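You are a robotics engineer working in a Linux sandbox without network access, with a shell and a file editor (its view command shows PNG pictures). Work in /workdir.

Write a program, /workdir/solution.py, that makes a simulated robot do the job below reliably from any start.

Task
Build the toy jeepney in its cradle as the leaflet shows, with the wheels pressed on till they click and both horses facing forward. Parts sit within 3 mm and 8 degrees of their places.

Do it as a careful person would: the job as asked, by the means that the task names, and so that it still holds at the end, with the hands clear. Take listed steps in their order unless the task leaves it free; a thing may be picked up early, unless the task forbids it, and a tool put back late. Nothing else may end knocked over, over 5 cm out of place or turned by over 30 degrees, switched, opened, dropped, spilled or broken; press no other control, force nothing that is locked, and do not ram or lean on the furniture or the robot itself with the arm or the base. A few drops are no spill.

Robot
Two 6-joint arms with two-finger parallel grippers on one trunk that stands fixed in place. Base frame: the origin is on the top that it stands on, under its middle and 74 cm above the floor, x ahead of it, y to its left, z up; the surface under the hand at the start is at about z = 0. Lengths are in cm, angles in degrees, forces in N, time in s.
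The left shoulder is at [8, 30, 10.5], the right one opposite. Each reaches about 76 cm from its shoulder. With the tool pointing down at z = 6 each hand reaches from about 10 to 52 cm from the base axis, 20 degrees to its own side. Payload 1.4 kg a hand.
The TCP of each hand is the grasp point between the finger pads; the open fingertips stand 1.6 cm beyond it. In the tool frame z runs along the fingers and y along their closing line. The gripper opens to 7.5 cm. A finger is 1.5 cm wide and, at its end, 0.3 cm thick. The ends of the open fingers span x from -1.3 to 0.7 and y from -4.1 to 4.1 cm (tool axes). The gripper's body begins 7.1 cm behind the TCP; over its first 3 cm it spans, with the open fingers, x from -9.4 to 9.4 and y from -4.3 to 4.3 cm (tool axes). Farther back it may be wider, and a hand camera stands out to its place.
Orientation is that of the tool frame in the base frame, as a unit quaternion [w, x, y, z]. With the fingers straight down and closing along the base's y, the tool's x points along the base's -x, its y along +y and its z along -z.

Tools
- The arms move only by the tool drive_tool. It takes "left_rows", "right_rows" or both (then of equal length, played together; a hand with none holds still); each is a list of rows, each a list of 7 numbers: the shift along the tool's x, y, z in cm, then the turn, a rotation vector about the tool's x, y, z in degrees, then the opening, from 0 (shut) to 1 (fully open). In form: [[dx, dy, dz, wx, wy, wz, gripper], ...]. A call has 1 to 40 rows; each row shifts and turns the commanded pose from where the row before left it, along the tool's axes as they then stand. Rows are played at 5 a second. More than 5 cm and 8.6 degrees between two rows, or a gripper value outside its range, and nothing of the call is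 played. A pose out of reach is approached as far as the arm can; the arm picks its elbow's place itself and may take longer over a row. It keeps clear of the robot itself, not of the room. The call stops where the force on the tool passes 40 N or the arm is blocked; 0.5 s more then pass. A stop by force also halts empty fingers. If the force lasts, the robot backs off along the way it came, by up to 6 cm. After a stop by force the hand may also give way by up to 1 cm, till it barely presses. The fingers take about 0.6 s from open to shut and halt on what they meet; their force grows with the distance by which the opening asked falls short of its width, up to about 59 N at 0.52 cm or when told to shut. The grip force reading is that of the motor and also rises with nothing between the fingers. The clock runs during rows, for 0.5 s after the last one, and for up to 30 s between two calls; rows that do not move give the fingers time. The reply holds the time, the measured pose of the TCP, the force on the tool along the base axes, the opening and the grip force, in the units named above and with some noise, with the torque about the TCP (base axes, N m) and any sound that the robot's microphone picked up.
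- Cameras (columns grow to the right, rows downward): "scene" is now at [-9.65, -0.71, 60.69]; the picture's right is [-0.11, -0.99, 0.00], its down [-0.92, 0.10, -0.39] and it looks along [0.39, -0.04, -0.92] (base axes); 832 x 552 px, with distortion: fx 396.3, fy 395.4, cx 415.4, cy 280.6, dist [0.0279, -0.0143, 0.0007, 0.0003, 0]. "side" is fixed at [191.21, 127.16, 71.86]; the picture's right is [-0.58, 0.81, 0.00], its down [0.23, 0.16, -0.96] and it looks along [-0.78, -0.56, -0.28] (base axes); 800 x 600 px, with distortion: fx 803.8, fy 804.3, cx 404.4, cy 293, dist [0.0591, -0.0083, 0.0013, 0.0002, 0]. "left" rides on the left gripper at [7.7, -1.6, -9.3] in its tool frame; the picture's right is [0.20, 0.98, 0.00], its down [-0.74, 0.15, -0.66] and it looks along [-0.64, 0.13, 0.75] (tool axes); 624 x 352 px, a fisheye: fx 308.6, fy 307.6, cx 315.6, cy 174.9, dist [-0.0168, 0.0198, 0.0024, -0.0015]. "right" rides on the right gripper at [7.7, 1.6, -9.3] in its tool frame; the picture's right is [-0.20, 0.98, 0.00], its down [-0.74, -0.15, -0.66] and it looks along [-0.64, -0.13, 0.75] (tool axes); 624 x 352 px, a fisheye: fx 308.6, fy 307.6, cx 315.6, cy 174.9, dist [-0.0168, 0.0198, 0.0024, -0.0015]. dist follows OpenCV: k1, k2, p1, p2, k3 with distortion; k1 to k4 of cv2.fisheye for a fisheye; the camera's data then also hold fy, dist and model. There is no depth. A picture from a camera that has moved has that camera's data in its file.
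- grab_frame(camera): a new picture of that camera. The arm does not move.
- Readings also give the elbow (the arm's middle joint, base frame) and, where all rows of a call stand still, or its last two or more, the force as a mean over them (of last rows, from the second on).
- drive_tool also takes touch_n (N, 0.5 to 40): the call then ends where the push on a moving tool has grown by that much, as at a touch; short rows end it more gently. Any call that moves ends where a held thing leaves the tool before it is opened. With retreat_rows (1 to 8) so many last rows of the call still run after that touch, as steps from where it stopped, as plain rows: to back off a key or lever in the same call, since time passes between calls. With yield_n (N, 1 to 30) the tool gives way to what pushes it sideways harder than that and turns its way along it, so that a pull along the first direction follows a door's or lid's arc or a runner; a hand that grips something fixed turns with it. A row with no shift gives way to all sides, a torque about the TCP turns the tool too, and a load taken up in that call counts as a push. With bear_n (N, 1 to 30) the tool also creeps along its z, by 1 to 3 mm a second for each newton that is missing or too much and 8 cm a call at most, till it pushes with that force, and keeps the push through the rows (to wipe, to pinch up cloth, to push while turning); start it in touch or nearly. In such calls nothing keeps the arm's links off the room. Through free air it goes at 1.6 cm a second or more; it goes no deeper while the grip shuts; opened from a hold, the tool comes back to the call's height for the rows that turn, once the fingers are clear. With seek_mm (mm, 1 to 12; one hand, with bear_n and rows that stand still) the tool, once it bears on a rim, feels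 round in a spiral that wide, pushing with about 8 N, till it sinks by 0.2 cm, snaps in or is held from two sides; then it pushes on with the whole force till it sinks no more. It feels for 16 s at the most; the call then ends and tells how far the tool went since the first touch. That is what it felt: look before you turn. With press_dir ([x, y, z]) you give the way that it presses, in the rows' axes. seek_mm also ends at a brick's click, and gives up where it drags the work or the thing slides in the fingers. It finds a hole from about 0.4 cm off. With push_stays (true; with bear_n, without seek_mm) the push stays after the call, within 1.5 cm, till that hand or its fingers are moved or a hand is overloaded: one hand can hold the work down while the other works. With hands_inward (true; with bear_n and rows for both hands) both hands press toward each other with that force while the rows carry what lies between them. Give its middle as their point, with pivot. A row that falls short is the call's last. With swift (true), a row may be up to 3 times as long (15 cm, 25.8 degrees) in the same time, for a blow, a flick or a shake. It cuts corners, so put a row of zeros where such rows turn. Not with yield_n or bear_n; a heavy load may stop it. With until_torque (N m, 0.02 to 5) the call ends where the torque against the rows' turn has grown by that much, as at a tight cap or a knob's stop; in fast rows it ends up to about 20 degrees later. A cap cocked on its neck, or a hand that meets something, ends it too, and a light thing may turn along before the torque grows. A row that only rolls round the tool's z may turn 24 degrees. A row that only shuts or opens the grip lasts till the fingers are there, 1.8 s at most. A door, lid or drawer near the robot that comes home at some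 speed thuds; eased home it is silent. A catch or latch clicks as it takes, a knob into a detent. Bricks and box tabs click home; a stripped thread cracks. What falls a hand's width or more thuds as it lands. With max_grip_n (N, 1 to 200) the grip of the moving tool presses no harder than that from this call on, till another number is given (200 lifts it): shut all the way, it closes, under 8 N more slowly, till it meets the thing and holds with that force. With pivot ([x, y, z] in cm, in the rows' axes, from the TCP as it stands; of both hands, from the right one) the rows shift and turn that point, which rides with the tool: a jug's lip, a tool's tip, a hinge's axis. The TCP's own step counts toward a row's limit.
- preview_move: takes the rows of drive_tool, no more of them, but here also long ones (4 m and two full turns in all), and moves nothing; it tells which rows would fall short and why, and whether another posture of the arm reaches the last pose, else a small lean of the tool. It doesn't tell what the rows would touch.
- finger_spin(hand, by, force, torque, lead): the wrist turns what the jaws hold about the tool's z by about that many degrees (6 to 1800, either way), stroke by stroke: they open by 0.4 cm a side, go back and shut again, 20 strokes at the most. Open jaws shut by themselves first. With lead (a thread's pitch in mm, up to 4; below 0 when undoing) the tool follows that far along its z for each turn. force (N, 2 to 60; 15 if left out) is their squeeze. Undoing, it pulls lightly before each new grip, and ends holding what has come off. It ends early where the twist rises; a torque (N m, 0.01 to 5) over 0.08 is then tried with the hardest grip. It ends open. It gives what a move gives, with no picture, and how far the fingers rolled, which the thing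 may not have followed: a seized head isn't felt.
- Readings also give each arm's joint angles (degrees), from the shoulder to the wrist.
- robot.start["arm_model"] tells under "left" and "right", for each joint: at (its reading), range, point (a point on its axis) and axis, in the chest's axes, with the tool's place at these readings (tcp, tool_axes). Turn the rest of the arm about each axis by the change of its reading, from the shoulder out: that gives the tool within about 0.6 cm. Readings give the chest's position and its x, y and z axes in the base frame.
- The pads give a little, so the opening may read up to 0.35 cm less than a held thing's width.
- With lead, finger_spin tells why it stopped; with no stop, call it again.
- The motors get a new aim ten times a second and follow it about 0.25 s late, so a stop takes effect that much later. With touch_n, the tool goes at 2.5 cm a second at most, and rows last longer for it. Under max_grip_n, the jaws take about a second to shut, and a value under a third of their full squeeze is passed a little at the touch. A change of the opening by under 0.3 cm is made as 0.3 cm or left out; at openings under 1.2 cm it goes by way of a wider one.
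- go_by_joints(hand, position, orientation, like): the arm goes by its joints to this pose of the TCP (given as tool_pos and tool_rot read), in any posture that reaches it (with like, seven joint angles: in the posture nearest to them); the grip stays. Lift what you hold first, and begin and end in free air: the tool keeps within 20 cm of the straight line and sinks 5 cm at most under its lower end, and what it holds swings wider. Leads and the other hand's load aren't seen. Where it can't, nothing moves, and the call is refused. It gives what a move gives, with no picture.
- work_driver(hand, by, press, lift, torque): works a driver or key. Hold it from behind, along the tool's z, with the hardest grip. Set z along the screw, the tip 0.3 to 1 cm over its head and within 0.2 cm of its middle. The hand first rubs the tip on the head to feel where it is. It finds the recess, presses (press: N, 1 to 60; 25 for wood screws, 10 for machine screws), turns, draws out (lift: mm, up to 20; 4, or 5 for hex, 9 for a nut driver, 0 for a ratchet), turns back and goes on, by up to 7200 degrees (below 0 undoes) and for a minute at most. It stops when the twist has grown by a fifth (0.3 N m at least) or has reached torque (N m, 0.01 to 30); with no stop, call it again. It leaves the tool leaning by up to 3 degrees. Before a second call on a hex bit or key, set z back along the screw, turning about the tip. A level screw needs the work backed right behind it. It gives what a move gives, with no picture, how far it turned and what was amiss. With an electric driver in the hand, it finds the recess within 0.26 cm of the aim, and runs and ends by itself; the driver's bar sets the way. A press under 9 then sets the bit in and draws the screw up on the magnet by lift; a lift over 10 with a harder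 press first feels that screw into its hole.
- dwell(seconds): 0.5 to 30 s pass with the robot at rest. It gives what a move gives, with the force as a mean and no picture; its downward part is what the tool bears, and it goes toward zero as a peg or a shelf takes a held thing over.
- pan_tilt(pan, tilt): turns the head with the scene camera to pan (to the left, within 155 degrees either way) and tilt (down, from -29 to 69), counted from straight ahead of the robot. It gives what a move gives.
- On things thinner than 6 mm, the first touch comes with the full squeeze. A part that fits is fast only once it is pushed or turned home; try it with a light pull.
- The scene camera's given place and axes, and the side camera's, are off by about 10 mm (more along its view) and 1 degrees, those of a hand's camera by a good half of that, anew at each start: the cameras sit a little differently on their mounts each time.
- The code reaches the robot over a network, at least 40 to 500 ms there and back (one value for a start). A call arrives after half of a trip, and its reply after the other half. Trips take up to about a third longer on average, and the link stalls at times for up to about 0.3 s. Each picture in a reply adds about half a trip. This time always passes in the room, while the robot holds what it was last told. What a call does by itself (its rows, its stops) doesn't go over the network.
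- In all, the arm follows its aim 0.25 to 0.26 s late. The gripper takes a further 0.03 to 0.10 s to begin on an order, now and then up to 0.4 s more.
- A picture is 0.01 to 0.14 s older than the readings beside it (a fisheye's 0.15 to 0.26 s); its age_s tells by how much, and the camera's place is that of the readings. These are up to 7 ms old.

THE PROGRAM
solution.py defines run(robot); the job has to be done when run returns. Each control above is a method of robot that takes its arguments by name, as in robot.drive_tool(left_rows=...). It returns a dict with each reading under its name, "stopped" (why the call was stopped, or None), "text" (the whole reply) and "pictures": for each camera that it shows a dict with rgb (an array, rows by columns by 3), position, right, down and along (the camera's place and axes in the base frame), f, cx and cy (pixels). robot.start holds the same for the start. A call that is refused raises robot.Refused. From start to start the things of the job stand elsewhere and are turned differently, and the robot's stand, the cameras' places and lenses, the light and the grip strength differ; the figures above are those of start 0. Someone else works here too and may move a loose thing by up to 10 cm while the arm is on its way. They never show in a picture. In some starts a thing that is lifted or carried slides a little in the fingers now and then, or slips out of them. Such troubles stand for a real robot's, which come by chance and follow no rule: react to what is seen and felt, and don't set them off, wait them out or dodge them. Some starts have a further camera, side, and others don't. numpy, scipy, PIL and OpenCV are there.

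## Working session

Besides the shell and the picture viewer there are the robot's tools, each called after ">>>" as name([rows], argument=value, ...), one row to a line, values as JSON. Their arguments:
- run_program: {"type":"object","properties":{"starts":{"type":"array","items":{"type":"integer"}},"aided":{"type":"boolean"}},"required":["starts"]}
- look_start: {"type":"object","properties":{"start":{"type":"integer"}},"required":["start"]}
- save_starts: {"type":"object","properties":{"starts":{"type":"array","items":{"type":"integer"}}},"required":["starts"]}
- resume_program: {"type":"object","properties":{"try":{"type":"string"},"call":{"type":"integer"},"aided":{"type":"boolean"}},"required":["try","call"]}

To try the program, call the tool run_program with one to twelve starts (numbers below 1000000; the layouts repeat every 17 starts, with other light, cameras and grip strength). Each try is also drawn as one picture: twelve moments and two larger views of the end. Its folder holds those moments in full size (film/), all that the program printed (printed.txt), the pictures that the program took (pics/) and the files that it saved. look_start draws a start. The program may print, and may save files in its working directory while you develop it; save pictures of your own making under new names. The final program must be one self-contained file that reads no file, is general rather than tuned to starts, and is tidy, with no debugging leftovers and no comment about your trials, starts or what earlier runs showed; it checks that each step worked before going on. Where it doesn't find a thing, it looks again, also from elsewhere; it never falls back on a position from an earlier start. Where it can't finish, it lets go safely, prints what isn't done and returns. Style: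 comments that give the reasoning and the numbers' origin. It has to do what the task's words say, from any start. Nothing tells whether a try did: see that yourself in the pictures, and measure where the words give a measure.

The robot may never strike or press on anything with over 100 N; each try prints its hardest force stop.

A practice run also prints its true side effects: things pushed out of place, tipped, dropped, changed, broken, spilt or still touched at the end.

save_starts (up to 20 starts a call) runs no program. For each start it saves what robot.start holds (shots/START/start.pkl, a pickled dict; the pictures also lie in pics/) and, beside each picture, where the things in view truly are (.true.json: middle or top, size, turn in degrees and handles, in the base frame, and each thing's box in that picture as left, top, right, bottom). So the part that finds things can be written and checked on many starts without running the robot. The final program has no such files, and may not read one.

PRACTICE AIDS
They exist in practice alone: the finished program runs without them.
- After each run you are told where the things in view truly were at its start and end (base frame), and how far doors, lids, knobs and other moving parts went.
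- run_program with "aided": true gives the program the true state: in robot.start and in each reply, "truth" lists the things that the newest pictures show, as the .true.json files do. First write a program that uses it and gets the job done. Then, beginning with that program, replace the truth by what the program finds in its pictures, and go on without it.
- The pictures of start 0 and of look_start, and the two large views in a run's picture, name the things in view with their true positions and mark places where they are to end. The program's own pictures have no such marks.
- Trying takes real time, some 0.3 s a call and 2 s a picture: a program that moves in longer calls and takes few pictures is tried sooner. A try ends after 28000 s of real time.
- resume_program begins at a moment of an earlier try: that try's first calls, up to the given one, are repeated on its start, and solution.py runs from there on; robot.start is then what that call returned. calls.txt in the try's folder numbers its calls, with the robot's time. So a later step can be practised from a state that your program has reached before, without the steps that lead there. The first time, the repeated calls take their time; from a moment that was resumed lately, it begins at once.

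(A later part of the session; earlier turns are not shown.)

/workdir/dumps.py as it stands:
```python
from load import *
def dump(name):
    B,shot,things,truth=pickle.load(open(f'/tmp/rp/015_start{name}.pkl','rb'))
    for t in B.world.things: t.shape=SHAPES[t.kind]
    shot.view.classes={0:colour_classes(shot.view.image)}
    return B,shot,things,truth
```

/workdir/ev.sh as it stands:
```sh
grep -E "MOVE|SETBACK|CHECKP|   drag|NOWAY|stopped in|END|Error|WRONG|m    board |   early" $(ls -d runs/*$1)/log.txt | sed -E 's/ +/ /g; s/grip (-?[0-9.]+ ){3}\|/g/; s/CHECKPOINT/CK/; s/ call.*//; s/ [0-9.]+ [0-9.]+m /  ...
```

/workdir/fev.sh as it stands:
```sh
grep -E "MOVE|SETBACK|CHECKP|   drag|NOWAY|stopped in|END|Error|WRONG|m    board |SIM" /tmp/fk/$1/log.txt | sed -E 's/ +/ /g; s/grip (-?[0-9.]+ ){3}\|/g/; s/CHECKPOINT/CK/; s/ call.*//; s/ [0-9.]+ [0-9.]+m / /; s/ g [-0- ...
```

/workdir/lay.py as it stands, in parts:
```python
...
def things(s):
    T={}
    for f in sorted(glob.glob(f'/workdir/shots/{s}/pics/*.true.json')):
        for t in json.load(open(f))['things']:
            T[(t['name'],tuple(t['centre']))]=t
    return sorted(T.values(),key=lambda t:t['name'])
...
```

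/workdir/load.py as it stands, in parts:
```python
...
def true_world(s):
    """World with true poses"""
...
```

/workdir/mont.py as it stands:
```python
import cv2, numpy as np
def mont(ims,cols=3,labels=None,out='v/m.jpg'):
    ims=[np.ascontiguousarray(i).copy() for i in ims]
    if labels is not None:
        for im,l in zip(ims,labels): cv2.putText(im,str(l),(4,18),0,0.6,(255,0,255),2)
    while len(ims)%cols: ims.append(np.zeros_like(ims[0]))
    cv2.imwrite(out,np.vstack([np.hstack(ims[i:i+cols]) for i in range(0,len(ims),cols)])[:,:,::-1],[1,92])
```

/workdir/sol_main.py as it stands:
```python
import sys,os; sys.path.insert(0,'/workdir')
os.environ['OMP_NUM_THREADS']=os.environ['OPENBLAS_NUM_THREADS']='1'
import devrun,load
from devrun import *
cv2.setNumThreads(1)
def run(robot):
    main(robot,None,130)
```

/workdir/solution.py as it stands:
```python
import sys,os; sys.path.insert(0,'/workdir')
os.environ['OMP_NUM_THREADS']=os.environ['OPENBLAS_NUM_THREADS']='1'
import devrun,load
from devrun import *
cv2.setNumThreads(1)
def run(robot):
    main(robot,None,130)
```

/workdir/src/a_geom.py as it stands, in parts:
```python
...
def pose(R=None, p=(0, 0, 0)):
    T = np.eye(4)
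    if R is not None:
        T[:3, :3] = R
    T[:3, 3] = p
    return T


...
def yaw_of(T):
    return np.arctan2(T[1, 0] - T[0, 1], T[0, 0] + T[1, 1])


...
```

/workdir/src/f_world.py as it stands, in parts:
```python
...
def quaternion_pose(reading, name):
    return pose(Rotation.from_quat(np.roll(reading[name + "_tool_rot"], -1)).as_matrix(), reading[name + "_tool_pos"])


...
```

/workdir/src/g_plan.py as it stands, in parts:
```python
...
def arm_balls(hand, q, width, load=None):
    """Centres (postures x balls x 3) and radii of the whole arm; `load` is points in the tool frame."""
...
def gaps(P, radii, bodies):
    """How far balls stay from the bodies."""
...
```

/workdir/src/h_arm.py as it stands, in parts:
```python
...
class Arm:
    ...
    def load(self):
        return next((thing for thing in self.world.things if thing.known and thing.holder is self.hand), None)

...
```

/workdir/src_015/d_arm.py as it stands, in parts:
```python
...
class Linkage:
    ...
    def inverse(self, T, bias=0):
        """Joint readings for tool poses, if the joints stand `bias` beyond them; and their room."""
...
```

```bash
cd /workdir; grep -B8 -A3 "SIM HIT" /tmp/fk/15/log.txt | sed -E 's/look.*\|\|/look/' | cut -c1-150; grep -A3 NOWAY /tmp/fk/15/log.txt | cut -c1-220 | head -16; python - <<'EOF'
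from load import *
W=true_world(15)
for t in W.things:
    if t.kind in('leaflet','chassis'): print(t.kind,t.pose[:3,3],yaw_of(t.pose)/DEG)
print([h.links.foot for h in W.hands.values()])
EOF
```

```text
   SIM HIT leaflet -1.3
   1    1.9   0.0m r rows 6  lag -0.00 -0.02 -0.00 | 0.1 0.2 -0.1 F 0 0 0 w 7.5  
   2    3.8   0.0m l rows 6  lag 0.04 0.01 -0.05 | -0.1 -0.1 0.1 F 0 0 0 w 7.5  
   3    5.5   0.0m l rows 5  lag 0.00 0.00 0.01 | 0.1 0.0 0.0 F 0 0 0 w 7.5  
NOWAY left [135.06   1.94  74.21  78.78  -0.14   0.03] [-85.02  28.66  76.08  69.24  19.99 -83.88] clear [4.   1.55] room [ 9.22 18.76] 
 exits [4. 4. 4. 4. 4. 4. 4. 4. 4. 4. 4.] [-0.04  1.03 -1.27  1.61 -1.3   3.86  0.1  -0.03 -2.67  3.57  4.  ] [-15.69  51.87  22.49] [ 11.32 -10.08   7.05]
NOWAY left [135.06   1.94  74.21  78.78  -0.14   0.03] [-85.02  28.66  76.08  69.24  19.99 -83.88] clear [4.   1.55] room [ 9.22 18.76] 
 exits [4. 4. 4. 4. 4. 4. 4. 4. 4. 4. 4.] [-0.04  1.03 -1.27  1.61 -1.3   3.86  0.1  -0.03 -2.67  3.57  4.  ] [-15.69  51.87  22.49] [ 11.32 -10.08   7.05]
   SIM moved sign
 313  471.5   3.6m l rows 37  lag 0.04 -0.00 0.02 | 0.0 0.1 0.0 F 0 0 0 w 5.06  
--
NOWAY left [-82.72  29.53  80.66  62.81  19.77 -81.35] [-20.86   9.16  82.41  65.62  -8.1   24.21] clear [1.41 2.1 ] room [22.3  22.38] 
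 exits [ 0.68  0.86 -1.15  0.4  -2.34  1.04  0.48 -0.48 -1.83 -1.    4.  ] [4.   4.   4.   4.   4.   4.   4.   4.   3.68 4.   3.75] [ 12.9  -10.15   4.48] [39.   17.04 15.76]
NOWAY left [-82.72  29.53  80.66  62.81  19.77 -81.35] [-20.86   9.16  82.41  65.62  -8.1   24.21] clear [1.41 2.1 ] room [22.3  22.38] 
 exits [ 0.68  0.86 -1.15  0.4  -2.34  1.04  0.48 -0.48 -1.83 -1.    4.  ] [4.   4.   4.   4.   4.   4.   4.   4.   3.68 4.   3.75] [ 12.9  -10.15   4.48] [39.   17.04 15.76]
 321  485.9   3.8m l rows 31  lag -0.04 0.01 -0.04 | -0.1 0.2 -0.1 F 0 0 0 w 3.86  
 322  485.9   3.8m   look hand 1.00/0.1/540, roof 0.92/0.0/1082, left board 0.84/0.1/395, right board 0.93/0.2/285 || true 3.4 0.0 14.1 yaw -0 err 0.00 -0.00 -0.01
chassis [36.1 20.4  0. ] -45.0
leaflet [55.3  0.7  0. ] -50.0
[array([ 6., 30.,  0.]), array([  6., -30.,   0.])]
```

```bash
cd /workdir; export OMP_NUM_THREADS=1 OPENBLAS_NUM_THREADS=1; python - <<'EOF'
from load import *
for L in range(17):
    W=true_world(L); st=pickle.load(open(f'shots/{L}/start.pkl','rb')); s=f'{L:2d}'
    for n,h in W.hands.items():
        q0=h.links.inverse(quaternion_pose(st,n))[0][0]; h.q=q0; h.width=7.5
        q=np.linspace(q0,np.r_[q0[0],FOLDED,q0[5]],12)
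        if n=='left': q=np.vstack([q,np.linspace(q[-1],np.array([78,-18,84,80,10,95])*DEG,10),np.linspace(np.array([78,-18,84,80,10,95])*DEG,np.array([-72,-18,84,80,10,95])*DEG,30)])
        c,r=arm_balls(h,q,7.5); g=np.array([[gaps(x,r,[(t.shape,t.pose)]).min() for t in W.things] for x in c]); i,j=np.unravel_index(g.argmin(),g.shape)
        s+=f' | {n} {np.round(st[n+"_tool_pos"])} start {g[0].min():.1f} min {g.min():.1f} at {i} {W.things[j].kind if g.min()<4 else ""}'
    print(s)
EOF
```

```text
 0 | left [40. 30. 12.] start 4.0 min 4.0 at 0  | right [ 31. -30.  18.] start 1.1 min 1.1 at 0 leaflet
 1 | left [40. 30. 11.] start 4.0 min 4.0 at 0  | right [ 40. -30.  13.] start 4.0 min 4.0 at 0 
 2 | left [40. 30. 13.] start 4.0 min 4.0 at 0  | right [ 31. -30.  13.] start 0.8 min 0.8 at 0 leaflet
 3 | left [40. 30. 12.] start 4.0 min 4.0 at 0  | right [ 31. -30.  13.] start 3.7 min 3.7 at 0 leaflet
 4 | left [17. 54. 13.] start 4.0 min 4.0 at 0  | right [ 31. -30.  13.] start 4.0 min 4.0 at 0 
 5 | left [16. 54. 13.] start 4.0 min 4.0 at 0  | right [ 39. -22.  13.] start -0.2 min -0.2 at 0 leaflet
 6 | left [40. 30. 12.] start 3.7 min 3.7 at 0 panel | right [ 31. -30.  18.] start 2.9 min 2.9 at 0 leaflet
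 7 | left [19. 63. 11.] start 4.0 min 4.0 at 0  | right [ 40. -30.  13.] start 4.0 min 4.0 at 0 
 8 | left [40. 30. 13.] start 4.0 min 4.0 at 0  | right [ 31. -30.  13.] start 3.7 min 3.7 at 0 leaflet
 9 | left [16. 54. 13.] start 4.0 min 4.0 at 0  | right [ 31. -30.  13.] start 4.0 min 4.0 at 0 
10 | left [ 9. 64. 13.] start 4.0 min 4.0 at 0  | right [ 40. -30.  13.] start 4.0 min 4.0 at 0 
11 | left [18. 53. 13.] start 4.0 min 4.0 at 0  | right [ 31. -30.  13.] start 4.0 min 4.0 at 0 
12 | left [40. 30. 13.] start 3.9 min 3.9 at 0 leaflet | right [ 40. -30.  13.] start 4.0 min 4.0 at 0 
13 | left [16. 54. 13.] start 4.0 min 4.0 at 0  | right [ 31. -30.  13.] start 4.0 min 4.0 at 0 
14 | left [40. 30. 13.] start 4.0 min 4.0 at 0  | right [ 24. -46.  13.] start 4.0 min 4.0 at 0 
15 | left [16. 54. 14.] start 4.0 min 4.0 at 0  | right [ 39. -22.  13.] start -1.9 min -1.9 at 0 leaflet
16 | left [40. 30. 13.] start 4.0 min 4.0 at 0  | right [ 31. -30.  13.] start 2.4 min 2.4 at 0 leaflet
```

```bash
cd /workdir; rm -rf src_016; cp -r src src_016; cp sol_main.py solution.py; rm -f STOP; df -h /workdir | tail -1; du -sh runs | tail -1
```

```text
/dev/vda        252G   19G   63G  24% /
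15G	runs
```

>>> run_program(starts=[103,107,108,109,113,114,112,102,118,111,105,115], aided=true)

```text
start 103: the program ran to its end; ended at 710 s after 369 calls; force stops 0; side effects: none; picture: runs/016_start103/film.png
truly, at the start (base frame, cm): side panel middle [18.8, 52.6, 3.9], turned 5.0 degrees; toy horse middle [32.2, 54.4, 2.6], turned 95.0 degrees; toy bench middle [13.6, 68.1, 1.1], turned -70.0 degrees; side panel middle [24.0, 11.0, 3.9], turned -3.0 degrees; toy horse middle [37.4, 9.6, 2.6], turned -93.0 degrees; toy bench middle [23.0, 74.3, 1.1], turned -66.0 degrees; windscreen middle [32.8, 46.7, 3.9], turned 5.0 degrees; toy bonnet middle [38.5, 79.7, 2.0], turned 34.0 degrees; toy roof middle [43.7, -4.7, 1.5], turned 92.0 degrees; route sign middle [36.9, 26.4, 1.3], turned 100.0 degrees; toy wheel middle [15.2, 44.2, 3.0], turned 5.0 degrees; toy wheel middle [23.7, 45.0, 3.0], turned 5.0 degrees; toy wheel middle [20.1, 19.2, 3.0], turned 177.0 degrees; toy wheel middle [28.6, 18.8, 3.0], turned 177.0 degrees; jeepney chassis middle [31.1, 35.0, 3.8], turned 0.0 degrees; jeepney leaflet middle [60.1, 36.3, 13.3], turned -92.0 degrees
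truly, at the end (base frame, cm): side panel middle [35.2, 38.6, 7.9], turned 1.0 degrees; toy horse middle [20.4, 36.5, 10.0], turned 1.0 degrees; toy bench middle [36.7, 33.2, 5.9], turned -179.0 degrees; side panel middle [35.3, 31.5, 7.9], turned 1.0 degrees; toy horse middle [20.4, 33.3, 10.0], turned 1.0 degrees; toy bench middle [36.7, 37.0, 5.9], turned -179.0 degrees; windscreen middle [26.7, 34.9, 7.9], turned 0.0 degrees; toy bonnet middle [22.3, 34.9, 6.8], turned 1.0 degrees; toy roof middle [34.4, 35.1, 11.9], turned 0.0 degrees; route sign middle [27.3, 35.1, 12.9], turned 0.0 degrees; toy wheel middle [22.1, 40.1, 3.0], turned -179.0 degrees; toy wheel middle [38.1, 40.2, 3.0], turned 1.0 degrees; toy wheel middle [22.2, 29.8, 3.0], turned -179.0 degrees; toy wheel middle [38.2, 30.0, 3.0], turned -179.0 degrees; parts board middle [23.2, 48.9, 0.8], turned -85.0 degrees
The jeepney is built.

start 107: the program ran to its end; ended at 955 s after 377 calls; force stops 0; side effects: none; picture: runs/016_start107/film.png
truly, at the start (base frame, cm): side panel middle [51.8, 39.0, 3.9], turned -48.0 degrees; toy horse middle [61.3, 29.4, 2.6], turned 42.0 degrees; toy bench middle [36.6, 60.5, 1.1], turned -164.0 degrees; side panel middle [17.2, 9.4, 3.9], turned -46.0 degrees; toy horse middle [26.1, -0.8, 2.6], turned -136.0 degrees; toy bench middle [68.2, 43.1, 1.1], turned 90.0 degrees; windscreen middle [55.6, 24.3, 3.9], turned -48.0 degrees; toy bonnet middle [76.9, 56.3, 2.0], turned 143.0 degrees; toy roof middle [11.8, -11.7, 1.5], turned 21.0 degrees; route sign middle [20.8, 10.0, 2.1], turned -146.0 degrees; toy wheel middle [43.0, 36.9, 3.0], turned -48.0 degrees; toy wheel middle [48.6, 30.5, 3.0], turned -48.0 degrees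; toy wheel middle [20.0, 18.0, 3.0], turned 134.0 degrees; toy wheel middle [25.9, 11.9, 3.0], turned 134.0 degrees; jeepney leaflet middle [61.1, 1.2, 13.3], turned -134.0 degrees; parts board middle [22.9, 9.3, 0.8], turned -136.0 degrees
truly, at the end (base frame, cm): side panel middle [51.9, 39.0, 3.9], turned -48.0 degrees; toy horse middle [61.4, 29.4, 2.6], turned 42.0 degrees; toy bench middle [45.9, 15.1, 5.9], turned 135.0 degrees; side panel middle [17.2, 9.4, 3.9], turned -46.0 degrees; toy horse middle [26.1, -0.8, 2.6], turned -136.0 degrees; toy bench middle [48.6, 17.9, 5.9], turned -45.0 degrees; windscreen middle [40.1, 23.6, 7.9], turned -45.0 degrees; toy bonnet middle [68.7, 46.5, 1.9], turned -64.0 degrees; toy roof middle [11.8, -11.7, 1.5], turned 21.0 degrees; route sign middle [20.8, 10.0, 2.1], turned -146.0 degrees; toy wheel middle [40.5, 30.3, 3.0], turned 135.0 degrees; toy wheel middle [51.8, 19.0, 3.0], turned 135.0 degrees; toy wheel middle [33.3, 23.1, 3.0], turned 135.0 degrees; toy wheel middle [44.7, 11.8, 3.0], turned 135.0 degrees
Stopped, as the bonnet was not found. Not in place: bonnet, panel, panel, roof, sign, horse, horse.

start 108: the program ran to its end; ended at 1306 s after 489 calls; force stops 0; side effects: none; picture: runs/016_start108/film.png
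truly, at the start (base frame, cm): side panel middle [43.6, 33.1, 3.9], turned -30.0 degrees; toy horse middle [55.6, 27.0, 2.6], turned 60.0 degrees; toy bench middle [70.7, 27.1, 1.1], turned 8.0 degrees; side panel middle [12.2, 10.8, 3.9], turned -57.0 degrees; toy horse middle [19.0, -0.9, 2.6], turned -147.0 degrees; toy bench middle [55.1, 49.6, 1.1], turned 39.0 degrees; windscreen middle [51.8, 20.3, 3.9], turned -30.0 degrees; toy bonnet middle [33.5, 50.9, 2.0], turned -78.0 degrees; toy roof middle [4.2, -12.1, 1.5], turned -141.0 degrees; route sign middle [56.6, 9.2, 1.3], turned 118.0 degrees; toy wheel middle [35.9, 28.3, 3.0], turned -30.0 degrees; toy wheel middle [43.2, 24.1, 3.0], turned -30.0 degrees; toy wheel middle [16.6, 18.8, 3.0], turned 123.0 degrees; toy wheel middle [21.2, 11.6, 3.0], turned 123.0 degrees; parts board middle [45.0, 27.6, 0.8], turned -120.0 degrees; jeepney chassis middle [36.1, 13.4, 3.8], turned -45.0 degrees
truly, at the end (base frame, cm): side panel middle [41.6, 13.0, 7.9], turned -44.0 degrees; toy horse middle [55.7, 27.0, 2.6], turned 60.0 degrees; toy bench middle [41.5, 10.8, 5.9], turned -44.0 degrees; side panel middle [36.7, 7.9, 7.9], turned -44.0 degrees; toy horse middle [18.8, -1.1, 2.6], turned -147.0 degrees; toy bench middle [38.8, 8.1, 5.9], turned -44.0 degrees; windscreen middle [22.8, 12.5, 1.6], turned -147.0 degrees; toy bonnet middle [29.9, 19.5, 6.8], turned -44.0 degrees; toy roof middle [26.3, -0.1, 2.5], turned -44.0 degrees; route sign middle [34.6, 14.9, 5.2], turned -56.0 degrees; toy wheel middle [33.3, 23.3, 3.0], turned -44.0 degrees; toy wheel middle [44.7, 12.1, 3.0], turned -44.0 degrees; toy wheel middle [26.2, 16.0, 3.0], turned 136.0 degrees; toy wheel middle [37.6, 4.8, 3.0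], turned 136.0 degrees; jeepney leaflet middle [51.3, -13.5, 13.3], turned -135.0 degrees
Stopped, as the sign was not found. Not in place: sign, horse, horse.

start 109: the program ran to its end; ended at 826 s after 389 calls; force stops 0; side effects: none; picture: runs/016_start109/film.png
truly, at the start (base frame, cm): side panel middle [27.9, 53.2, 3.9], turned 5.0 degrees; toy horse middle [41.3, 55.0, 2.6], turned 95.0 degrees; toy bench middle [42.6, 38.1, 1.1], turned 162.0 degrees; side panel middle [22.6, -1.5, 3.9], turned 11.0 degrees; toy horse middle [36.0, 0.5, 2.6], turned -79.0 degrees; toy bench middle [52.6, 59.4, 1.1], turned 69.0 degrees; windscreen middle [41.9, 47.3, 3.9], turned 5.0 degrees; toy bonnet middle [9.0, 59.0, 2.0], turned -122.0 degrees; toy roof middle [43.2, -21.1, 1.5], turned 62.0 degrees; route sign middle [38.0, 15.6, 1.3], turned 64.0 degrees; toy wheel middle [24.3, 44.9, 3.0], turned 5.0 degrees; toy wheel middle [32.8, 45.6, 3.0], turned 5.0 degrees; toy wheel middle [16.9, 5.5, 3.0], turned -169.0 degrees; toy wheel middle [25.2, 7.2, 3.0], turned -169.0 degrees; parts board middle [32.2, 49.5, 0.8], turned -85.0 degrees; parts board middle [25.8, 3.2, 0.8], turned -79.0 degrees
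truly, at the end (base frame, cm): side panel middle [40.2, 28.6, 7.9], turned 0.0 degrees; toy horse middle [25.4, 26.6, 10.0], turned 0.0 degrees; toy bench middle [41.7, 27.0, 5.9], turned 180.0 degrees; side panel middle [40.2, 21.5, 7.9], turned 0.0 degrees; toy horse middle [25.4, 23.5, 10.0], turned 0.0 degrees; toy bench middle [41.7, 23.2, 5.9], turned 0.0 degrees; windscreen middle [31.7, 25.1, 7.9], turned 0.0 degrees; toy bonnet middle [27.3, 25.1, 6.8], turned 0.0 degrees; toy roof middle [39.4, 25.1, 11.9], turned 0.0 degrees; route sign middle [32.4, 25.0, 12.9], turned 0.0 degrees; toy wheel middle [27.1, 30.1, 3.0], turned 0.0 degrees; toy wheel middle [43.1, 30.1, 3.0], turned 0.0 degrees; toy wheel middle [27.2, 20.0, 3.0], turned -180.0 degrees; toy wheel middle [43.2, 20.0, 3.0], turned -180.0 degrees
The jeepney is built.

start 113: the program ran to its end; ended at 928 s after 448 calls; force stops 0; side effects: none; picture: runs/016_start113/film.png
truly, at the start (base frame, cm): side panel middle [52.7, 36.3, 3.9], turned -44.0 degrees; toy horse middle [63.0, 27.5, 2.6], turned 46.0 degrees; toy bench middle [62.9, 42.3, 1.1], turned -86.0 degrees; side panel middle [17.0, 8.8, 3.9], turned -61.0 degrees; toy horse middle [23.0, -3.3, 2.6], turned -151.0 degrees; toy bench middle [67.7, 56.8, 1.1], turned 67.0 degrees; windscreen middle [57.7, 21.9, 3.9], turned -44.0 degrees; toy bonnet middle [55.8, 63.9, 2.0], turned 151.0 degrees; toy roof middle [18.0, -18.6, 1.5], turned -102.0 degrees; route sign middle [36.5, -4.6, 1.3], turned 117.0 degrees; toy wheel middle [44.1, 33.4, 3.0], turned -44.0 degrees; toy wheel middle [50.3, 27.6, 3.0], turned -44.0 degrees; toy wheel middle [21.9, 16.4, 3.0], turned 119.0 degrees; toy wheel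 middle [26.1, 9.0, 3.0], turned 119.0 degrees; jeepney leaflet middle [59.4, -4.1, 13.3], turned -134.0 degrees; parts board middle [22.5, 7.3, 0.8], turned -151.0 degrees
truly, at the end (base frame, cm): side panel middle [45.2, 16.5, 7.9], turned -44.0 degrees; toy horse middle [33.2, 25.5, 10.0], turned -45.0 degrees; toy bench middle [42.4, 11.5, 5.9], turned 136.0 degrees; side panel middle [40.2, 11.5, 7.9], turned -45.0 degrees; toy horse middle [31.0, 23.3, 10.0], turned -45.0 degrees; toy bench middle [45.1, 14.3, 5.9], turned -45.0 degrees; windscreen middle [36.6, 20.0, 7.9], turned -44.0 degrees; toy bonnet middle [33.5, 23.0, 6.8], turned -45.0 degrees; toy roof middle [42.0, 14.7, 11.9], turned -44.0 degrees; route sign middle [37.0, 19.7, 12.9], turned 136.0 degrees; toy wheel middle [36.9, 26.8, 3.0], turned -44.0 degrees; toy wheel middle [48.3, 15.6, 3.0], turned -44.0 degrees; toy wheel middle [29.8, 19.5, 3.0], turned 135.0 degrees; toy wheel middle [41.2, 8.3, 3.0], turned 135.0 degrees
The jeepney is built.

start 114: the program ran to its end; ended at 1176 s after 521 calls; force stops 1, the hardest at 43 N; side effects: none; picture: runs/016_start114/film.png
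truly, at the start (base frame, cm): side panel middle [21.9, 52.7, 3.9], turned -3.0 degrees; toy horse middle [35.4, 52.7, 2.6], turned 87.0 degrees; toy bench middle [10.0, 68.9, 1.1], turned 137.0 degrees; side panel middle [24.7, 12.5, 3.9], turned 6.0 degrees; toy horse middle [38.2, 13.1, 2.6], turned -84.0 degrees; toy bench middle [21.3, 75.6, 1.1], turned -10.0 degrees; windscreen middle [35.0, 45.1, 3.9], turned -3.0 degrees; toy bonnet middle [28.2, 63.8, 2.0], turned -171.0 degrees; toy roof middle [15.3, -2.9, 1.5], turned 134.0 degrees; route sign middle [29.8, 4.7, 1.3], turned 129.0 degrees; toy wheel middle [17.2, 45.0, 3.0], turned -3.0 degrees; toy wheel middle [25.7, 44.5, 3.0], turned -3.0 degrees; toy wheel middle [19.7, 20.0, 3.0], turned -175.0 degrees; toy wheel middle [28.1, 20.9, 3.0], turned -175.0 degrees; jeepney leaflet middle [53.3, 30.2, 13.3], turned -89.0 degrees; jeepney chassis middle [26.1, 35.0, 3.8], turned 0.0 degrees
truly, at the end (base frame, cm): side panel middle [30.4, 38.5, 7.9], turned -1.0 degrees; toy horse middle [15.4, 36.7, 10.0], turned -1.0 degrees; toy bench middle [31.8, 33.0, 5.9], turned -1.0 degrees; side panel middle [30.3, 31.4, 7.9], turned -1.0 degrees; toy horse middle [15.4, 33.6, 10.0], turned -1.0 degrees; toy bench middle [31.8, 36.9, 5.9], turned 180.0 degrees; windscreen middle [21.8, 35.1, 7.9], turned -1.0 degrees; toy bonnet middle [17.4, 35.1, 6.8], turned -1.0 degrees; toy roof middle [29.5, 35.1, 11.9], turned -1.0 degrees; route sign middle [22.4, 35.1, 12.9], turned 179.0 degrees; toy wheel middle [17.3, 40.2, 3.0], turned -1.0 degrees; toy wheel middle [33.3, 40.0, 3.0], turned -1.0 degrees; toy wheel middle [17.2, 30.0, 3.0], turned 179.0 degrees; toy wheel middle [33.2, 29.9, 3.0], turned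 179.0 degrees
The jeepney is built.

start 112: the program ran to its end; ended at 779 s after 380 calls; force stops 0; side effects: none; picture: runs/016_start112/film.png
truly, at the start (base frame, cm): side panel middle [30.2, 57.5, 3.9], turned -3.0 degrees; toy horse middle [43.7, 57.4, 2.6], turned 87.0 degrees; toy bench middle [37.7, 67.3, 1.1], turned -3.0 degrees; side panel middle [29.9, 10.3, 3.9], turned -1.0 degrees; toy horse middle [43.4, 9.2, 2.6], turned -91.0 degrees; toy bench middle [40.1, 75.7, 1.1], turned 96.0 degrees; windscreen middle [43.3, 49.7, 3.9], turned -3.0 degrees; toy bonnet middle [21.1, 73.2, 2.0], turned 113.0 degrees; toy roof middle [21.6, -5.1, 1.5], turned 132.0 degrees; route sign middle [37.4, 26.5, 1.3], turned -147.0 degrees; toy wheel middle [25.5, 49.7, 3.0], turned -3.0 degrees; toy wheel middle [33.9, 49.3, 3.0], turned -3.0 degrees; toy wheel middle [25.8, 18.4, 3.0], turned 178.0 degrees; toy wheel middle [34.3, 18.2, 3.0], turned 178.0 degrees; parts board middle [34.0, 53.3, 0.8], turned -93.0 degrees; jeepney chassis middle [31.1, 35.0, 3.8], turned 0.0 degrees
truly, at the end (base frame, cm): side panel middle [35.2, 38.6, 7.9], turned 1.0 degrees; toy horse middle [20.3, 36.4, 10.0], turned 0.0 degrees; toy bench middle [36.8, 37.0, 5.9], turned 1.0 degrees; side panel middle [35.3, 31.5, 7.9], turned 1.0 degrees; toy horse middle [20.4, 33.2, 10.0], turned 0.0 degrees; toy bench middle [36.9, 33.1, 5.9], turned 1.0 degrees; windscreen middle [26.7, 35.0, 7.9], turned 1.0 degrees; toy bonnet middle [22.4, 34.9, 6.8], turned 1.0 degrees; toy roof middle [34.4, 35.1, 11.9], turned 1.0 degrees; route sign middle [27.3, 35.1, 12.9], turned -180.0 degrees; toy wheel middle [22.2, 40.0, 3.0], turned 1.0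 degrees; toy wheel middle [38.2, 40.2, 3.0], turned 1.0 degrees; toy wheel middle [22.3, 29.8, 3.0], turned -179.0 degrees; toy wheel middle [38.3, 30.0, 3.0], turned -179.0 degrees
The jeepney is built.

start 102: the program ran to its end; ended at 1060 s after 454 calls; force stops 0; side effects: none; picture: runs/016_start102/film.png
truly, at the start (base frame, cm): side panel middle [37.3, 23.8, 3.9], turned -50.0 degrees; toy horse middle [46.6, 14.0, 2.6], turned 40.0 degrees; toy bench middle [60.1, 12.7, 1.1], turned 65.0 degrees; side panel middle [8.5, -16.2, 3.9], turned -42.0 degrees; toy horse middle [18.1, -25.6, 2.6], turned -132.0 degrees; toy bench middle [59.3, 21.9, 1.1], turned -135.0 degrees; windscreen middle [40.7, 9.0, 3.9], turned -50.0 degrees; toy bonnet middle [39.5, 42.0, 2.0], turned -93.0 degrees; toy roof middle [-9.7, -25.1, 1.5], turned -150.0 degrees; route sign middle [36.2, 4.0, 1.3], turned -144.0 degrees; toy wheel middle [28.4, 21.9, 3.0], turned -50.0 degrees; toy wheel middle [33.9, 15.4, 3.0], turned -50.0 degrees; toy wheel middle [10.6, -7.3, 3.0], turned 138.0 degrees; toy wheel middle [17.0, -13.0, 3.0], turned 138.0 degrees; parts board middle [36.8, 18.1, 0.8], turned -140.0 degrees; jeepney leaflet middle [43.5, -23.8, 13.3], turned -134.0 degrees
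truly, at the end (base frame, cm): side panel middle [34.5, -1.1, 7.9], turned -44.0 degrees; toy horse middle [22.5, 7.9, 10.0], turned -45.0 degrees; toy bench middle [34.5, -3.3, 5.9], turned -45.0 degrees; side panel middle [29.6, -6.2, 7.9], turned -45.0 degrees; toy horse middle [20.4, 5.6, 10.0], turned -44.0 degrees; toy bench middle [31.8, -6.1, 5.9], turned 136.0 degrees; windscreen middle [26.0, 2.3, 7.9], turned -44.0 degrees; toy bonnet middle [22.8, 5.4, 6.8], turned -44.0 degrees; toy roof middle [31.4, -3.1, 11.9], turned -44.0 degrees; route sign middle [26.4, 1.9, 12.9], turned 135.0 degrees; toy wheel middle [26.3, 9.1, 3.0], turned -44.0 degrees; toy wheel middle [37.7, -2.1, 3.0], turned -44.0 degrees; toy wheel middle [19.2, 1.8, 3.0], turned 136.0 degrees; toy wheel middle [30.6, -9.4, 3.0], turned 136.0 degrees
The jeepney is built.

start 118: the program ran to its end; ended at 1080 s after 511 calls; force stops 0; side effects: none; picture: runs/016_start118/film.png
truly, at the start (base frame, cm): side panel middle [56.3, 33.2, 3.9], turned -50.0 degrees; toy horse middle [65.5, 23.3, 2.6], turned 40.0 degrees; toy bench middle [61.4, 42.3, 1.1], turned 113.0 degrees; side panel middle [14.6, 5.5, 3.9], turned -29.0 degrees; toy horse middle [26.1, -1.7, 2.6], turned -119.0 degrees; toy bench middle [80.7, 30.8, 1.1], turned 3.0 degrees; windscreen middle [59.7, 18.3, 3.9], turned -50.0 degrees; toy bonnet middle [68.6, 51.9, 2.0], turned 37.0 degrees; toy roof middle [24.4, -22.9, 1.5], turned 77.0 degrees; route sign middle [60.6, 8.7, 1.3], turned -35.0 degrees; toy wheel middle [47.4, 31.3, 3.0], turned -50.0 degrees; toy wheel middle [52.9, 24.8, 3.0], turned -50.0 degrees; toy wheel middle [14.8, 14.6, 3.0], turned 151.0 degrees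; toy wheel middle [22.2, 10.5, 3.0], turned 151.0 degrees; jeepney chassis middle [43.2, 13.4, 3.8], turned -45.0 degrees; parts board middle [55.8, 27.5, 0.8], turned -140.0 degrees
truly, at the end (base frame, cm): side panel middle [48.7, 13.0, 7.9], turned -45.0 degrees; toy horse middle [36.8, 22.1, 10.0], turned -45.0 degrees; toy bench middle [45.9, 8.0, 5.9], turned 135.0 degrees; side panel middle [43.7, 7.9, 7.9], turned -45.0 degrees; toy horse middle [34.5, 19.8, 10.0], turned -45.0 degrees; toy bench middle [48.7, 10.8, 5.9], turned -45.0 degrees; windscreen middle [40.2, 16.5, 7.9], turned -45.0 degrees; toy bonnet middle [37.0, 19.6, 6.8], turned -45.0 degrees; toy roof middle [45.6, 11.0, 11.9], turned -45.0 degrees; route sign middle [40.6, 16.0, 12.9], turned 135.0 degrees; toy wheel middle [40.5, 23.3, 3.0], turned -45.0 degrees; toy wheel middle [51.9, 12.0, 3.0], turned -45.0 degrees; toy wheel middle [33.4, 16.1, 3.0], turned 135.0 degrees; toy wheel middle [44.7, 4.8, 3.0], turned -45.0 degrees
The jeepney is built.

start 111: the program ran to its end; ended at 883 s after 411 calls; force stops 0; side effects: none; picture: runs/016_start111/film.png
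truly, at the start (base frame, cm): side panel middle [53.4, 43.2, 3.9], turned -45.0 degrees; toy horse middle [63.5, 34.2, 2.6], turned 45.0 degrees; toy bench middle [61.0, 49.3, 1.1], turned -24.0 degrees; side panel middle [25.4, 7.4, 3.9], turned -26.0 degrees; toy horse middle [37.2, 0.7, 2.6], turned -116.0 degrees; toy bench middle [54.1, 21.7, 1.1], turned -42.0 degrees; windscreen middle [58.1, 28.7, 3.9], turned -45.0 degrees; toy bonnet middle [76.1, 41.0, 2.0], turned 29.0 degrees; toy roof middle [20.1, -15.9, 1.5], turned 46.0 degrees; route sign middle [15.5, 1.8, 1.3], turned 7.0 degrees; toy wheel middle [44.7, 40.5, 3.0], turned -45.0 degrees; toy wheel middle [50.8, 34.6, 3.0], turned -45.0 degrees; toy wheel middle [25.1, 16.4, 3.0], turned 154.0 degrees; toy wheel middle [32.7, 12.7, 3.0], turned 154.0 degrees; parts board middle [30.8, 9.2, 0.8], turned -116.0 degrees; jeepney leaflet middle [63.1, -1.8, 13.3], turned -137.0 degrees
truly, at the end (base frame, cm): side panel middle [48.7, 20.0, 7.9], turned -45.0 degrees; toy horse middle [36.7, 29.0, 10.0], turned -45.0 degrees; toy bench middle [48.6, 17.8, 5.9], turned -45.0 degrees; side panel middle [43.7, 15.0, 7.9], turned -45.0 degrees; toy horse middle [34.4, 26.8, 10.0], turned -46.0 degrees; toy bench middle [45.9, 15.0, 5.9], turned -45.0 degrees; windscreen middle [40.2, 23.4, 7.9], turned -45.0 degrees; toy bonnet middle [37.0, 26.5, 6.8], turned -45.0 degrees; toy roof middle [45.7, 18.1, 11.9], turned -45.0 degrees; route sign middle [40.7, 23.1, 12.9], turned 135.0 degrees; toy wheel middle [40.5, 30.3, 3.0], turned -45.0 degrees; toy wheel middle [51.8, 19.0, 3.0], turned -45.0 degrees; toy wheel middle [33.3, 23.0, 3.0], turned 135.0 degrees; toy wheel middle [44.7, 11.8,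 3.0], turned 135.0 degrees
The jeepney is built.

start 105: the program ran to its end; ended at 1146 s after 510 calls; force stops 0; side effects: none; picture: runs/016_start105/film.png
truly, at the start (base frame, cm): side panel middle [58.2, 33.5, 3.9], turned -55.0 degrees; toy horse middle [66.6, 22.9, 2.6], turned 35.0 degrees; toy bench middle [79.4, 28.9, 1.1], turned -64.0 degrees; side panel middle [24.1, 1.7, 3.9], turned -45.0 degrees; toy horse middle [33.2, -8.3, 2.6], turned -135.0 degrees; toy bench middle [79.2, 47.6, 1.1], turned 165.0 degrees; windscreen middle [60.3, 18.4, 3.9], turned -55.0 degrees; toy bonnet middle [42.8, 55.9, 2.0], turned -21.0 degrees; toy roof middle [26.3, -17.3, 1.5], turned 121.0 degrees; route sign middle [33.5, 28.8, 1.3], turned -151.0 degrees; toy wheel middle [49.2, 32.3, 3.0], turned -55.0 degrees; toy wheel middle [54.1, 25.4, 3.0], turned -55.0 degrees; toy wheel middle [26.8, 10.4, 3.0], turned 135.0 degrees; toy wheel middle [32.8, 4.4, 3.0], turned 135.0 degrees; jeepney chassis middle [46.7, 16.9, 3.8], turned -45.0 degrees; parts board middle [57.3, 27.9, 0.8], turned -145.0 degrees
truly, at the end (base frame, cm): side panel middle [52.2, 16.6, 7.9], turned -44.0 degrees; toy horse middle [40.2, 25.6, 10.0], turned -45.0 degrees; toy bench middle [49.5, 11.6, 5.9], turned -44.0 degrees; side panel middle [47.3, 11.5, 7.9], turned -44.0 degrees; toy horse middle [38.0, 23.3, 10.0], turned -45.0 degrees; toy bench middle [52.2, 14.4, 5.9], turned 136.0 degrees; windscreen middle [43.7, 20.0, 7.9], turned -44.0 degrees; toy bonnet middle [40.5, 23.0, 6.8], turned -44.0 degrees; toy roof middle [49.1, 14.7, 11.9], turned -45.0 degrees; route sign middle [44.1, 19.8, 12.9], turned -44.0 degrees; toy wheel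 middle [43.9, 26.8, 3.0], turned -44.0 degrees; toy wheel middle [55.4, 15.6, 3.0], turned 136.0 degrees; toy wheel middle [36.8, 19.5, 3.0], turned 136.0 degrees; toy wheel middle [48.3, 8.3, 3.0], turned -44.0 degrees
The jeepney is built.

start 115: the program ran to its end; ended at 1042 s after 462 calls; force stops 1, the hardest at 40 N; side effects: none; picture: runs/016_start115/film.png
truly, at the start (base frame, cm): side panel middle [50.8, 49.5, 3.9], turned -50.0 degrees; toy horse middle [60.0, 39.5, 2.6], turned 40.0 degrees; toy bench middle [65.9, 28.3, 1.1], turned -46.0 degrees; side panel middle [21.8, 11.1, 3.9], turned -39.0 degrees; toy horse middle [31.8, 2.0, 2.6], turned -129.0 degrees; toy bench middle [73.9, 51.6, 1.1], turned -48.0 degrees; windscreen middle [54.0, 34.6, 3.9], turned -50.0 degrees; toy bonnet middle [61.9, 51.9, 2.0], turned -129.0 degrees; toy roof middle [20.8, -14.3, 1.5], turned -141.0 degrees; route sign middle [25.7, 24.4, 0.4], turned 152.0 degrees; toy wheel middle [41.9, 47.6, 3.0], turned -50.0 degrees; toy wheel middle [47.3, 41.1, 3.0], turned -50.0 degrees; toy wheel middle [23.6, 20.0, 3.0], turned 141.0 degrees; toy wheel middle [30.1, 14.7, 3.0], turned 141.0 degrees; parts board middle [50.3, 43.8, 0.8], turned -140.0 degrees; jeepney leaflet middle [62.1, -0.9, 13.3], turned -140.0 degrees
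truly, at the end (base frame, cm): side panel middle [48.6, 20.0, 7.9], turned -45.0 degrees; toy horse middle [36.6, 29.1, 10.0], turned -44.0 degrees; toy bench middle [48.5, 17.8, 5.9], turned -45.0 degrees; side panel middle [43.6, 15.0, 7.9], turned -45.0 degrees; toy horse middle [34.4, 26.8, 10.0], turned -45.0 degrees; toy bench middle [45.8, 15.1, 5.9], turned -45.0 degrees; windscreen middle [40.0, 23.5, 7.9], turned -45.0 degrees; toy bonnet middle [36.9, 26.6, 6.8], turned -45.0 degrees; toy roof middle [45.5, 18.2, 11.9], turned -45.0 degrees; route sign middle [40.5, 23.1, 12.9], turned 135.0 degrees; toy wheel middle [40.4, 30.3, 3.0], turned -45.0 degrees; toy wheel middle [51.8, 19.0, 3.0], turned 135.0 degrees; toy wheel middle [33.3, 23.1, 3.0], turned 135.0 degrees; toy wheel middle [44.6, 11.8, 3.0], turned 135.0 degrees
The jeepney is built.
```

```bash
cd /workdir; ls runs/016_start103 | grep -v "^o0\|^ck_" ; ls runs/016_start103/pics | tail -3; tail -2 runs/016_start103/calls.txt | cut -c1-300; for r in 107 108 114 115; do echo "== $r"; bash ev.sh 016_start$r | sed -E 's/NOWAY[^;]*;//g; s/ [0-9]+ (wheel|bench|windscreen|bonnet|panel|roof|sign|horse) [LR] [0-3]\.[0-9] >(chassis|roof|bonnet);//g; s/ [0-9]+ early [^;]*;//g; s/(drag [0-9.]+)[^;]*;/\1;/g' | cut -c1-1500; done
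```

```text
calls.txt
film
film.png
log.txt
pics
printed.txt
rec.pkl
solution.py
407_right.png
410_left.json
410_left.png
368 705.4 s grab_frame
369 709.8 s drive_tool
== 107
[0][1][2][3][4][5] 182 drag 8.06; 193 bench L 5.0 sk 16 0 -3 >chassis;[6] 221 board 0.82 ;[7] 232 drag 6.29; 245 drag 8.15; 257 bonnet L 8.4 >table; 266 l rows 13 lag 0.00 0.00 0.00 | 0.0 0.0 0.0 F 0 0 0 w 0.0 stopped in row 5 (left hand); 266 ! a part slipped out of the fingers; 302 ! the bonnet was not found; 339 ! the bonnet was not found; 376 ! the bonnet was not found;END real 3264.2724466323853 cpu 253.031317191;
== 108
[0][1][2][3][4][5] 126 bench L 10.3 sk 9 0 0 >chassis; 130 ! the bench has been moved; 130 bench L 11.7 sk -7 -0 -7 >table; 132 ! the bench has been moved; 132 drag 6.62; 145 bench L 8.1 >table;[6] 192 board 0.17 ;[7][8][9][10][11] 302 ! the sign has been moved; 302 sign L 3.6 sk 4 1 -9 >roof; 316 ! the fingers did not close on the sign; 316 sign L 2.8 sk -2 -0 -4 >roof; 321 ! the sign is not where it was; 324 sign L 15.4 sk -7 0 19 >roof; 335 ! the fingers did not close on the sign; 335 sign L 22.9 sk -7 1 19 >roof; 363 ! the sign does not sit right; 405 ! the sign was not found; 447 ! the sign was not found; 488 ! the sign was not found;END real 4587.347219467163 cpu 466.81317315;
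== 114
[0][1][2][3][4][5][6] 175 board 0.00 ;[7] 188 bonnet L 5.0 sk -0 -0 10 >chassis; 204 l rows 4 lag 0.00 0.00 0.00 | 0.0 0.0 0.0 F 0 -1 1 w 5.74 stopped in row 4 (left hand; 204 ! the arm was stopped; 204 bonnet L 10.9 sk 10 180 0 >table; 213 bonnet L 8.8 >chassis;[8][9][10] 300 WRONG windscreen; 300 windscreen L 7.2 sk 15 0 -2 >chassis; 329 roof L 5.3 >table; 374 ! the roof does not sit right;[11][12][13] 475 ! the horse does not sit right; 475 horse L 9.0 >bonnet;[14]END real 4451.346533060074 cpu 323.317822291;
== 115
[0][1][2][3][4] 103 bonnet L 7.0 >table; 124 drag 8.28; 130 ! out of reach; 130 drag 7.16; 141 bench L 12.4 sk 9 -0 1 >table;[5] 187 bench L 7.0 sk -15 0 5 >chassis;[6] 231 board 0.65 ;[7] 244 bonnet L 5.5 >table;[8][9] 304 panel L 2.5 sk -8 0 3 >chassis;[10][11] 358 sign L 22.1 >table; 377 l rows 8 lag 0.00 0.00 0.00 | 0.0 0.0 0.0 F -2 -1 1 w 5.89 stopped in row 2 (left han; 378 sign L 12.7 >roof;[12][13][14]END real 4046.423394203186 cpu 401.801805564;
```

```bash
cd /workdir; for r in 103 109 113 112 102 118 111 105; do echo "== $r"; bash ev.sh 016_start$r | sed -E 's/NOWAY[^;]*;//g; s/ [0-9]+ (wheel|bench|windscreen|bonnet|panel|roof|sign|horse) [LR] [0-3]\.[0-9] >(chassis|roof|bonnet);//g; s/ [0-9]+ early [^;]*;//g; s/(drag [0-9.]+)[^;]*;/\1;/g; s/ [0-9]+ board [^;]*;//' | cut -c1-900; done
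```

```text
== 103
[0][1][2][3] 81 sign L 5.0 >table;[4][5][6][7] 180 bonnet L 7.8 >table;[8][9][10] 266 roof L 4.7 sk 0 -0 20 >chassis;[11][12][13][14]END real 2967.412417650223 cpu 240.92074788;
== 109
[0][1][2][3][4][5][6][7] 170 bonnet L 5.5 >table;[8][9][10] 263 roof R 5.1 >table;[11][12][13][14]END real 3325.831313610077 cpu 259.3762947;
== 113
[0][1][2][3][4] 107 bench L 6.4 sk 15 0 -5 >chassis;[5] 128 bench L 11.6 sk 8 -0 6 >table; 134 ! the bench is not where it was; 137 bench L 12.4 sk 15 0 13 >table;[6][7] 200 bonnet L 9.2 sk 3 0 -4 >table;[8][9][10][11][12][13] 368 horse L 4.8 sk 7 0 -4 >bonnet; 403 ! the horse does not sit right; 403 horse L 4.3 >bonnet;[14]END real 3611.7030189037323 cpu 282.950534937;
== 112
[0][1][2][3] 84 sign L 5.0 >table;[4] 123 bench L 4.2 sk 8 0 -3 >chassis;[5] 143 bench L 4.5 sk 7 0 -3 >chassis; 145 ! the bench is not where it was;[6][7][8][9][10] 252 roof R 5.2 >table;[11][12][13][14]END real 3156.7912681102753 cpu 254.160363301;
== 102
[0][1][2][3][4][5] 147 bench L 5.1 sk 16 0 -3 >chassis;[6][7][8] 212 sign L 5.5 >table; 263 ! the panel does not sit right;[9][10] 315 roof R 6.0 >table;[11][12] 381 horse R 4.7 sk -8 0 1 >bonnet; 387 ! something is in the way of the horse; 387 horse L 4.9 sk -7 0 4 >bonnet;[13][14]END real 4006.2642493247986 cpu 363.595574441;
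== 118
[0][1] 57 wheel L 4.6 >chassis; 65 ! the wheel sits in the fingers otherwise than planned; 65 wheel L 9.8 sk -122 122 11 >left board; 74 wheel L 6.5 >chassis;[2][3][4] 133 bench L 5.3 sk -16 0 3 >chassis;[5] 154 drag 5.50; 167 bench L 11.3 sk 8 -0 6 >table;[6][7] 245 bonnet L 8.1 >chassis;[8] 269 sign L 7.8 sk 3 -0 4 >table; 291 horse L 10.4 >table;[9][10] 358 WRONG windscreen; 385 roof R 5.5 >table;[11][12][13][14]END real 4154.532016515732 cpu 423.319460146;
== 111
[0][1] 39 bench L 5.4 >table;[2][3][4][5] 141 bench L 5.1 sk -8 0 3 >chassis;[6][7] 181 drag 7.41; 194 bonnet L 6.0 >chassis;[8][9][10] 268 roof R 5.5 >table;[11][12][13] 369 horse L 4.8 sk 7 0 -4 >bonnet;[14]END real 3474.178389310837 cpu 276.379252981;
== 105
[0][1] 48 windscreen L 10.9 >table; 72 ! the arm was stopped; 72 wheel L 12.3 >left board; 91 wheel L 7.3 >chassis;[2][3][4] 155 drag 7.58; 166 bench L 13.0 sk 9 -0 1 >table;[5] 211 drag 6.98; 224 bench L 9.6 >table;[6][7][8] 312 horse L 11.6 >table;[9] 356 panel L 2.5 sk -8 0 3 >chassis;[10] 385 roof R 5.7 >table;[11][12][13][14]END real 4226.8202867507935 cpu 445.89965858;
```

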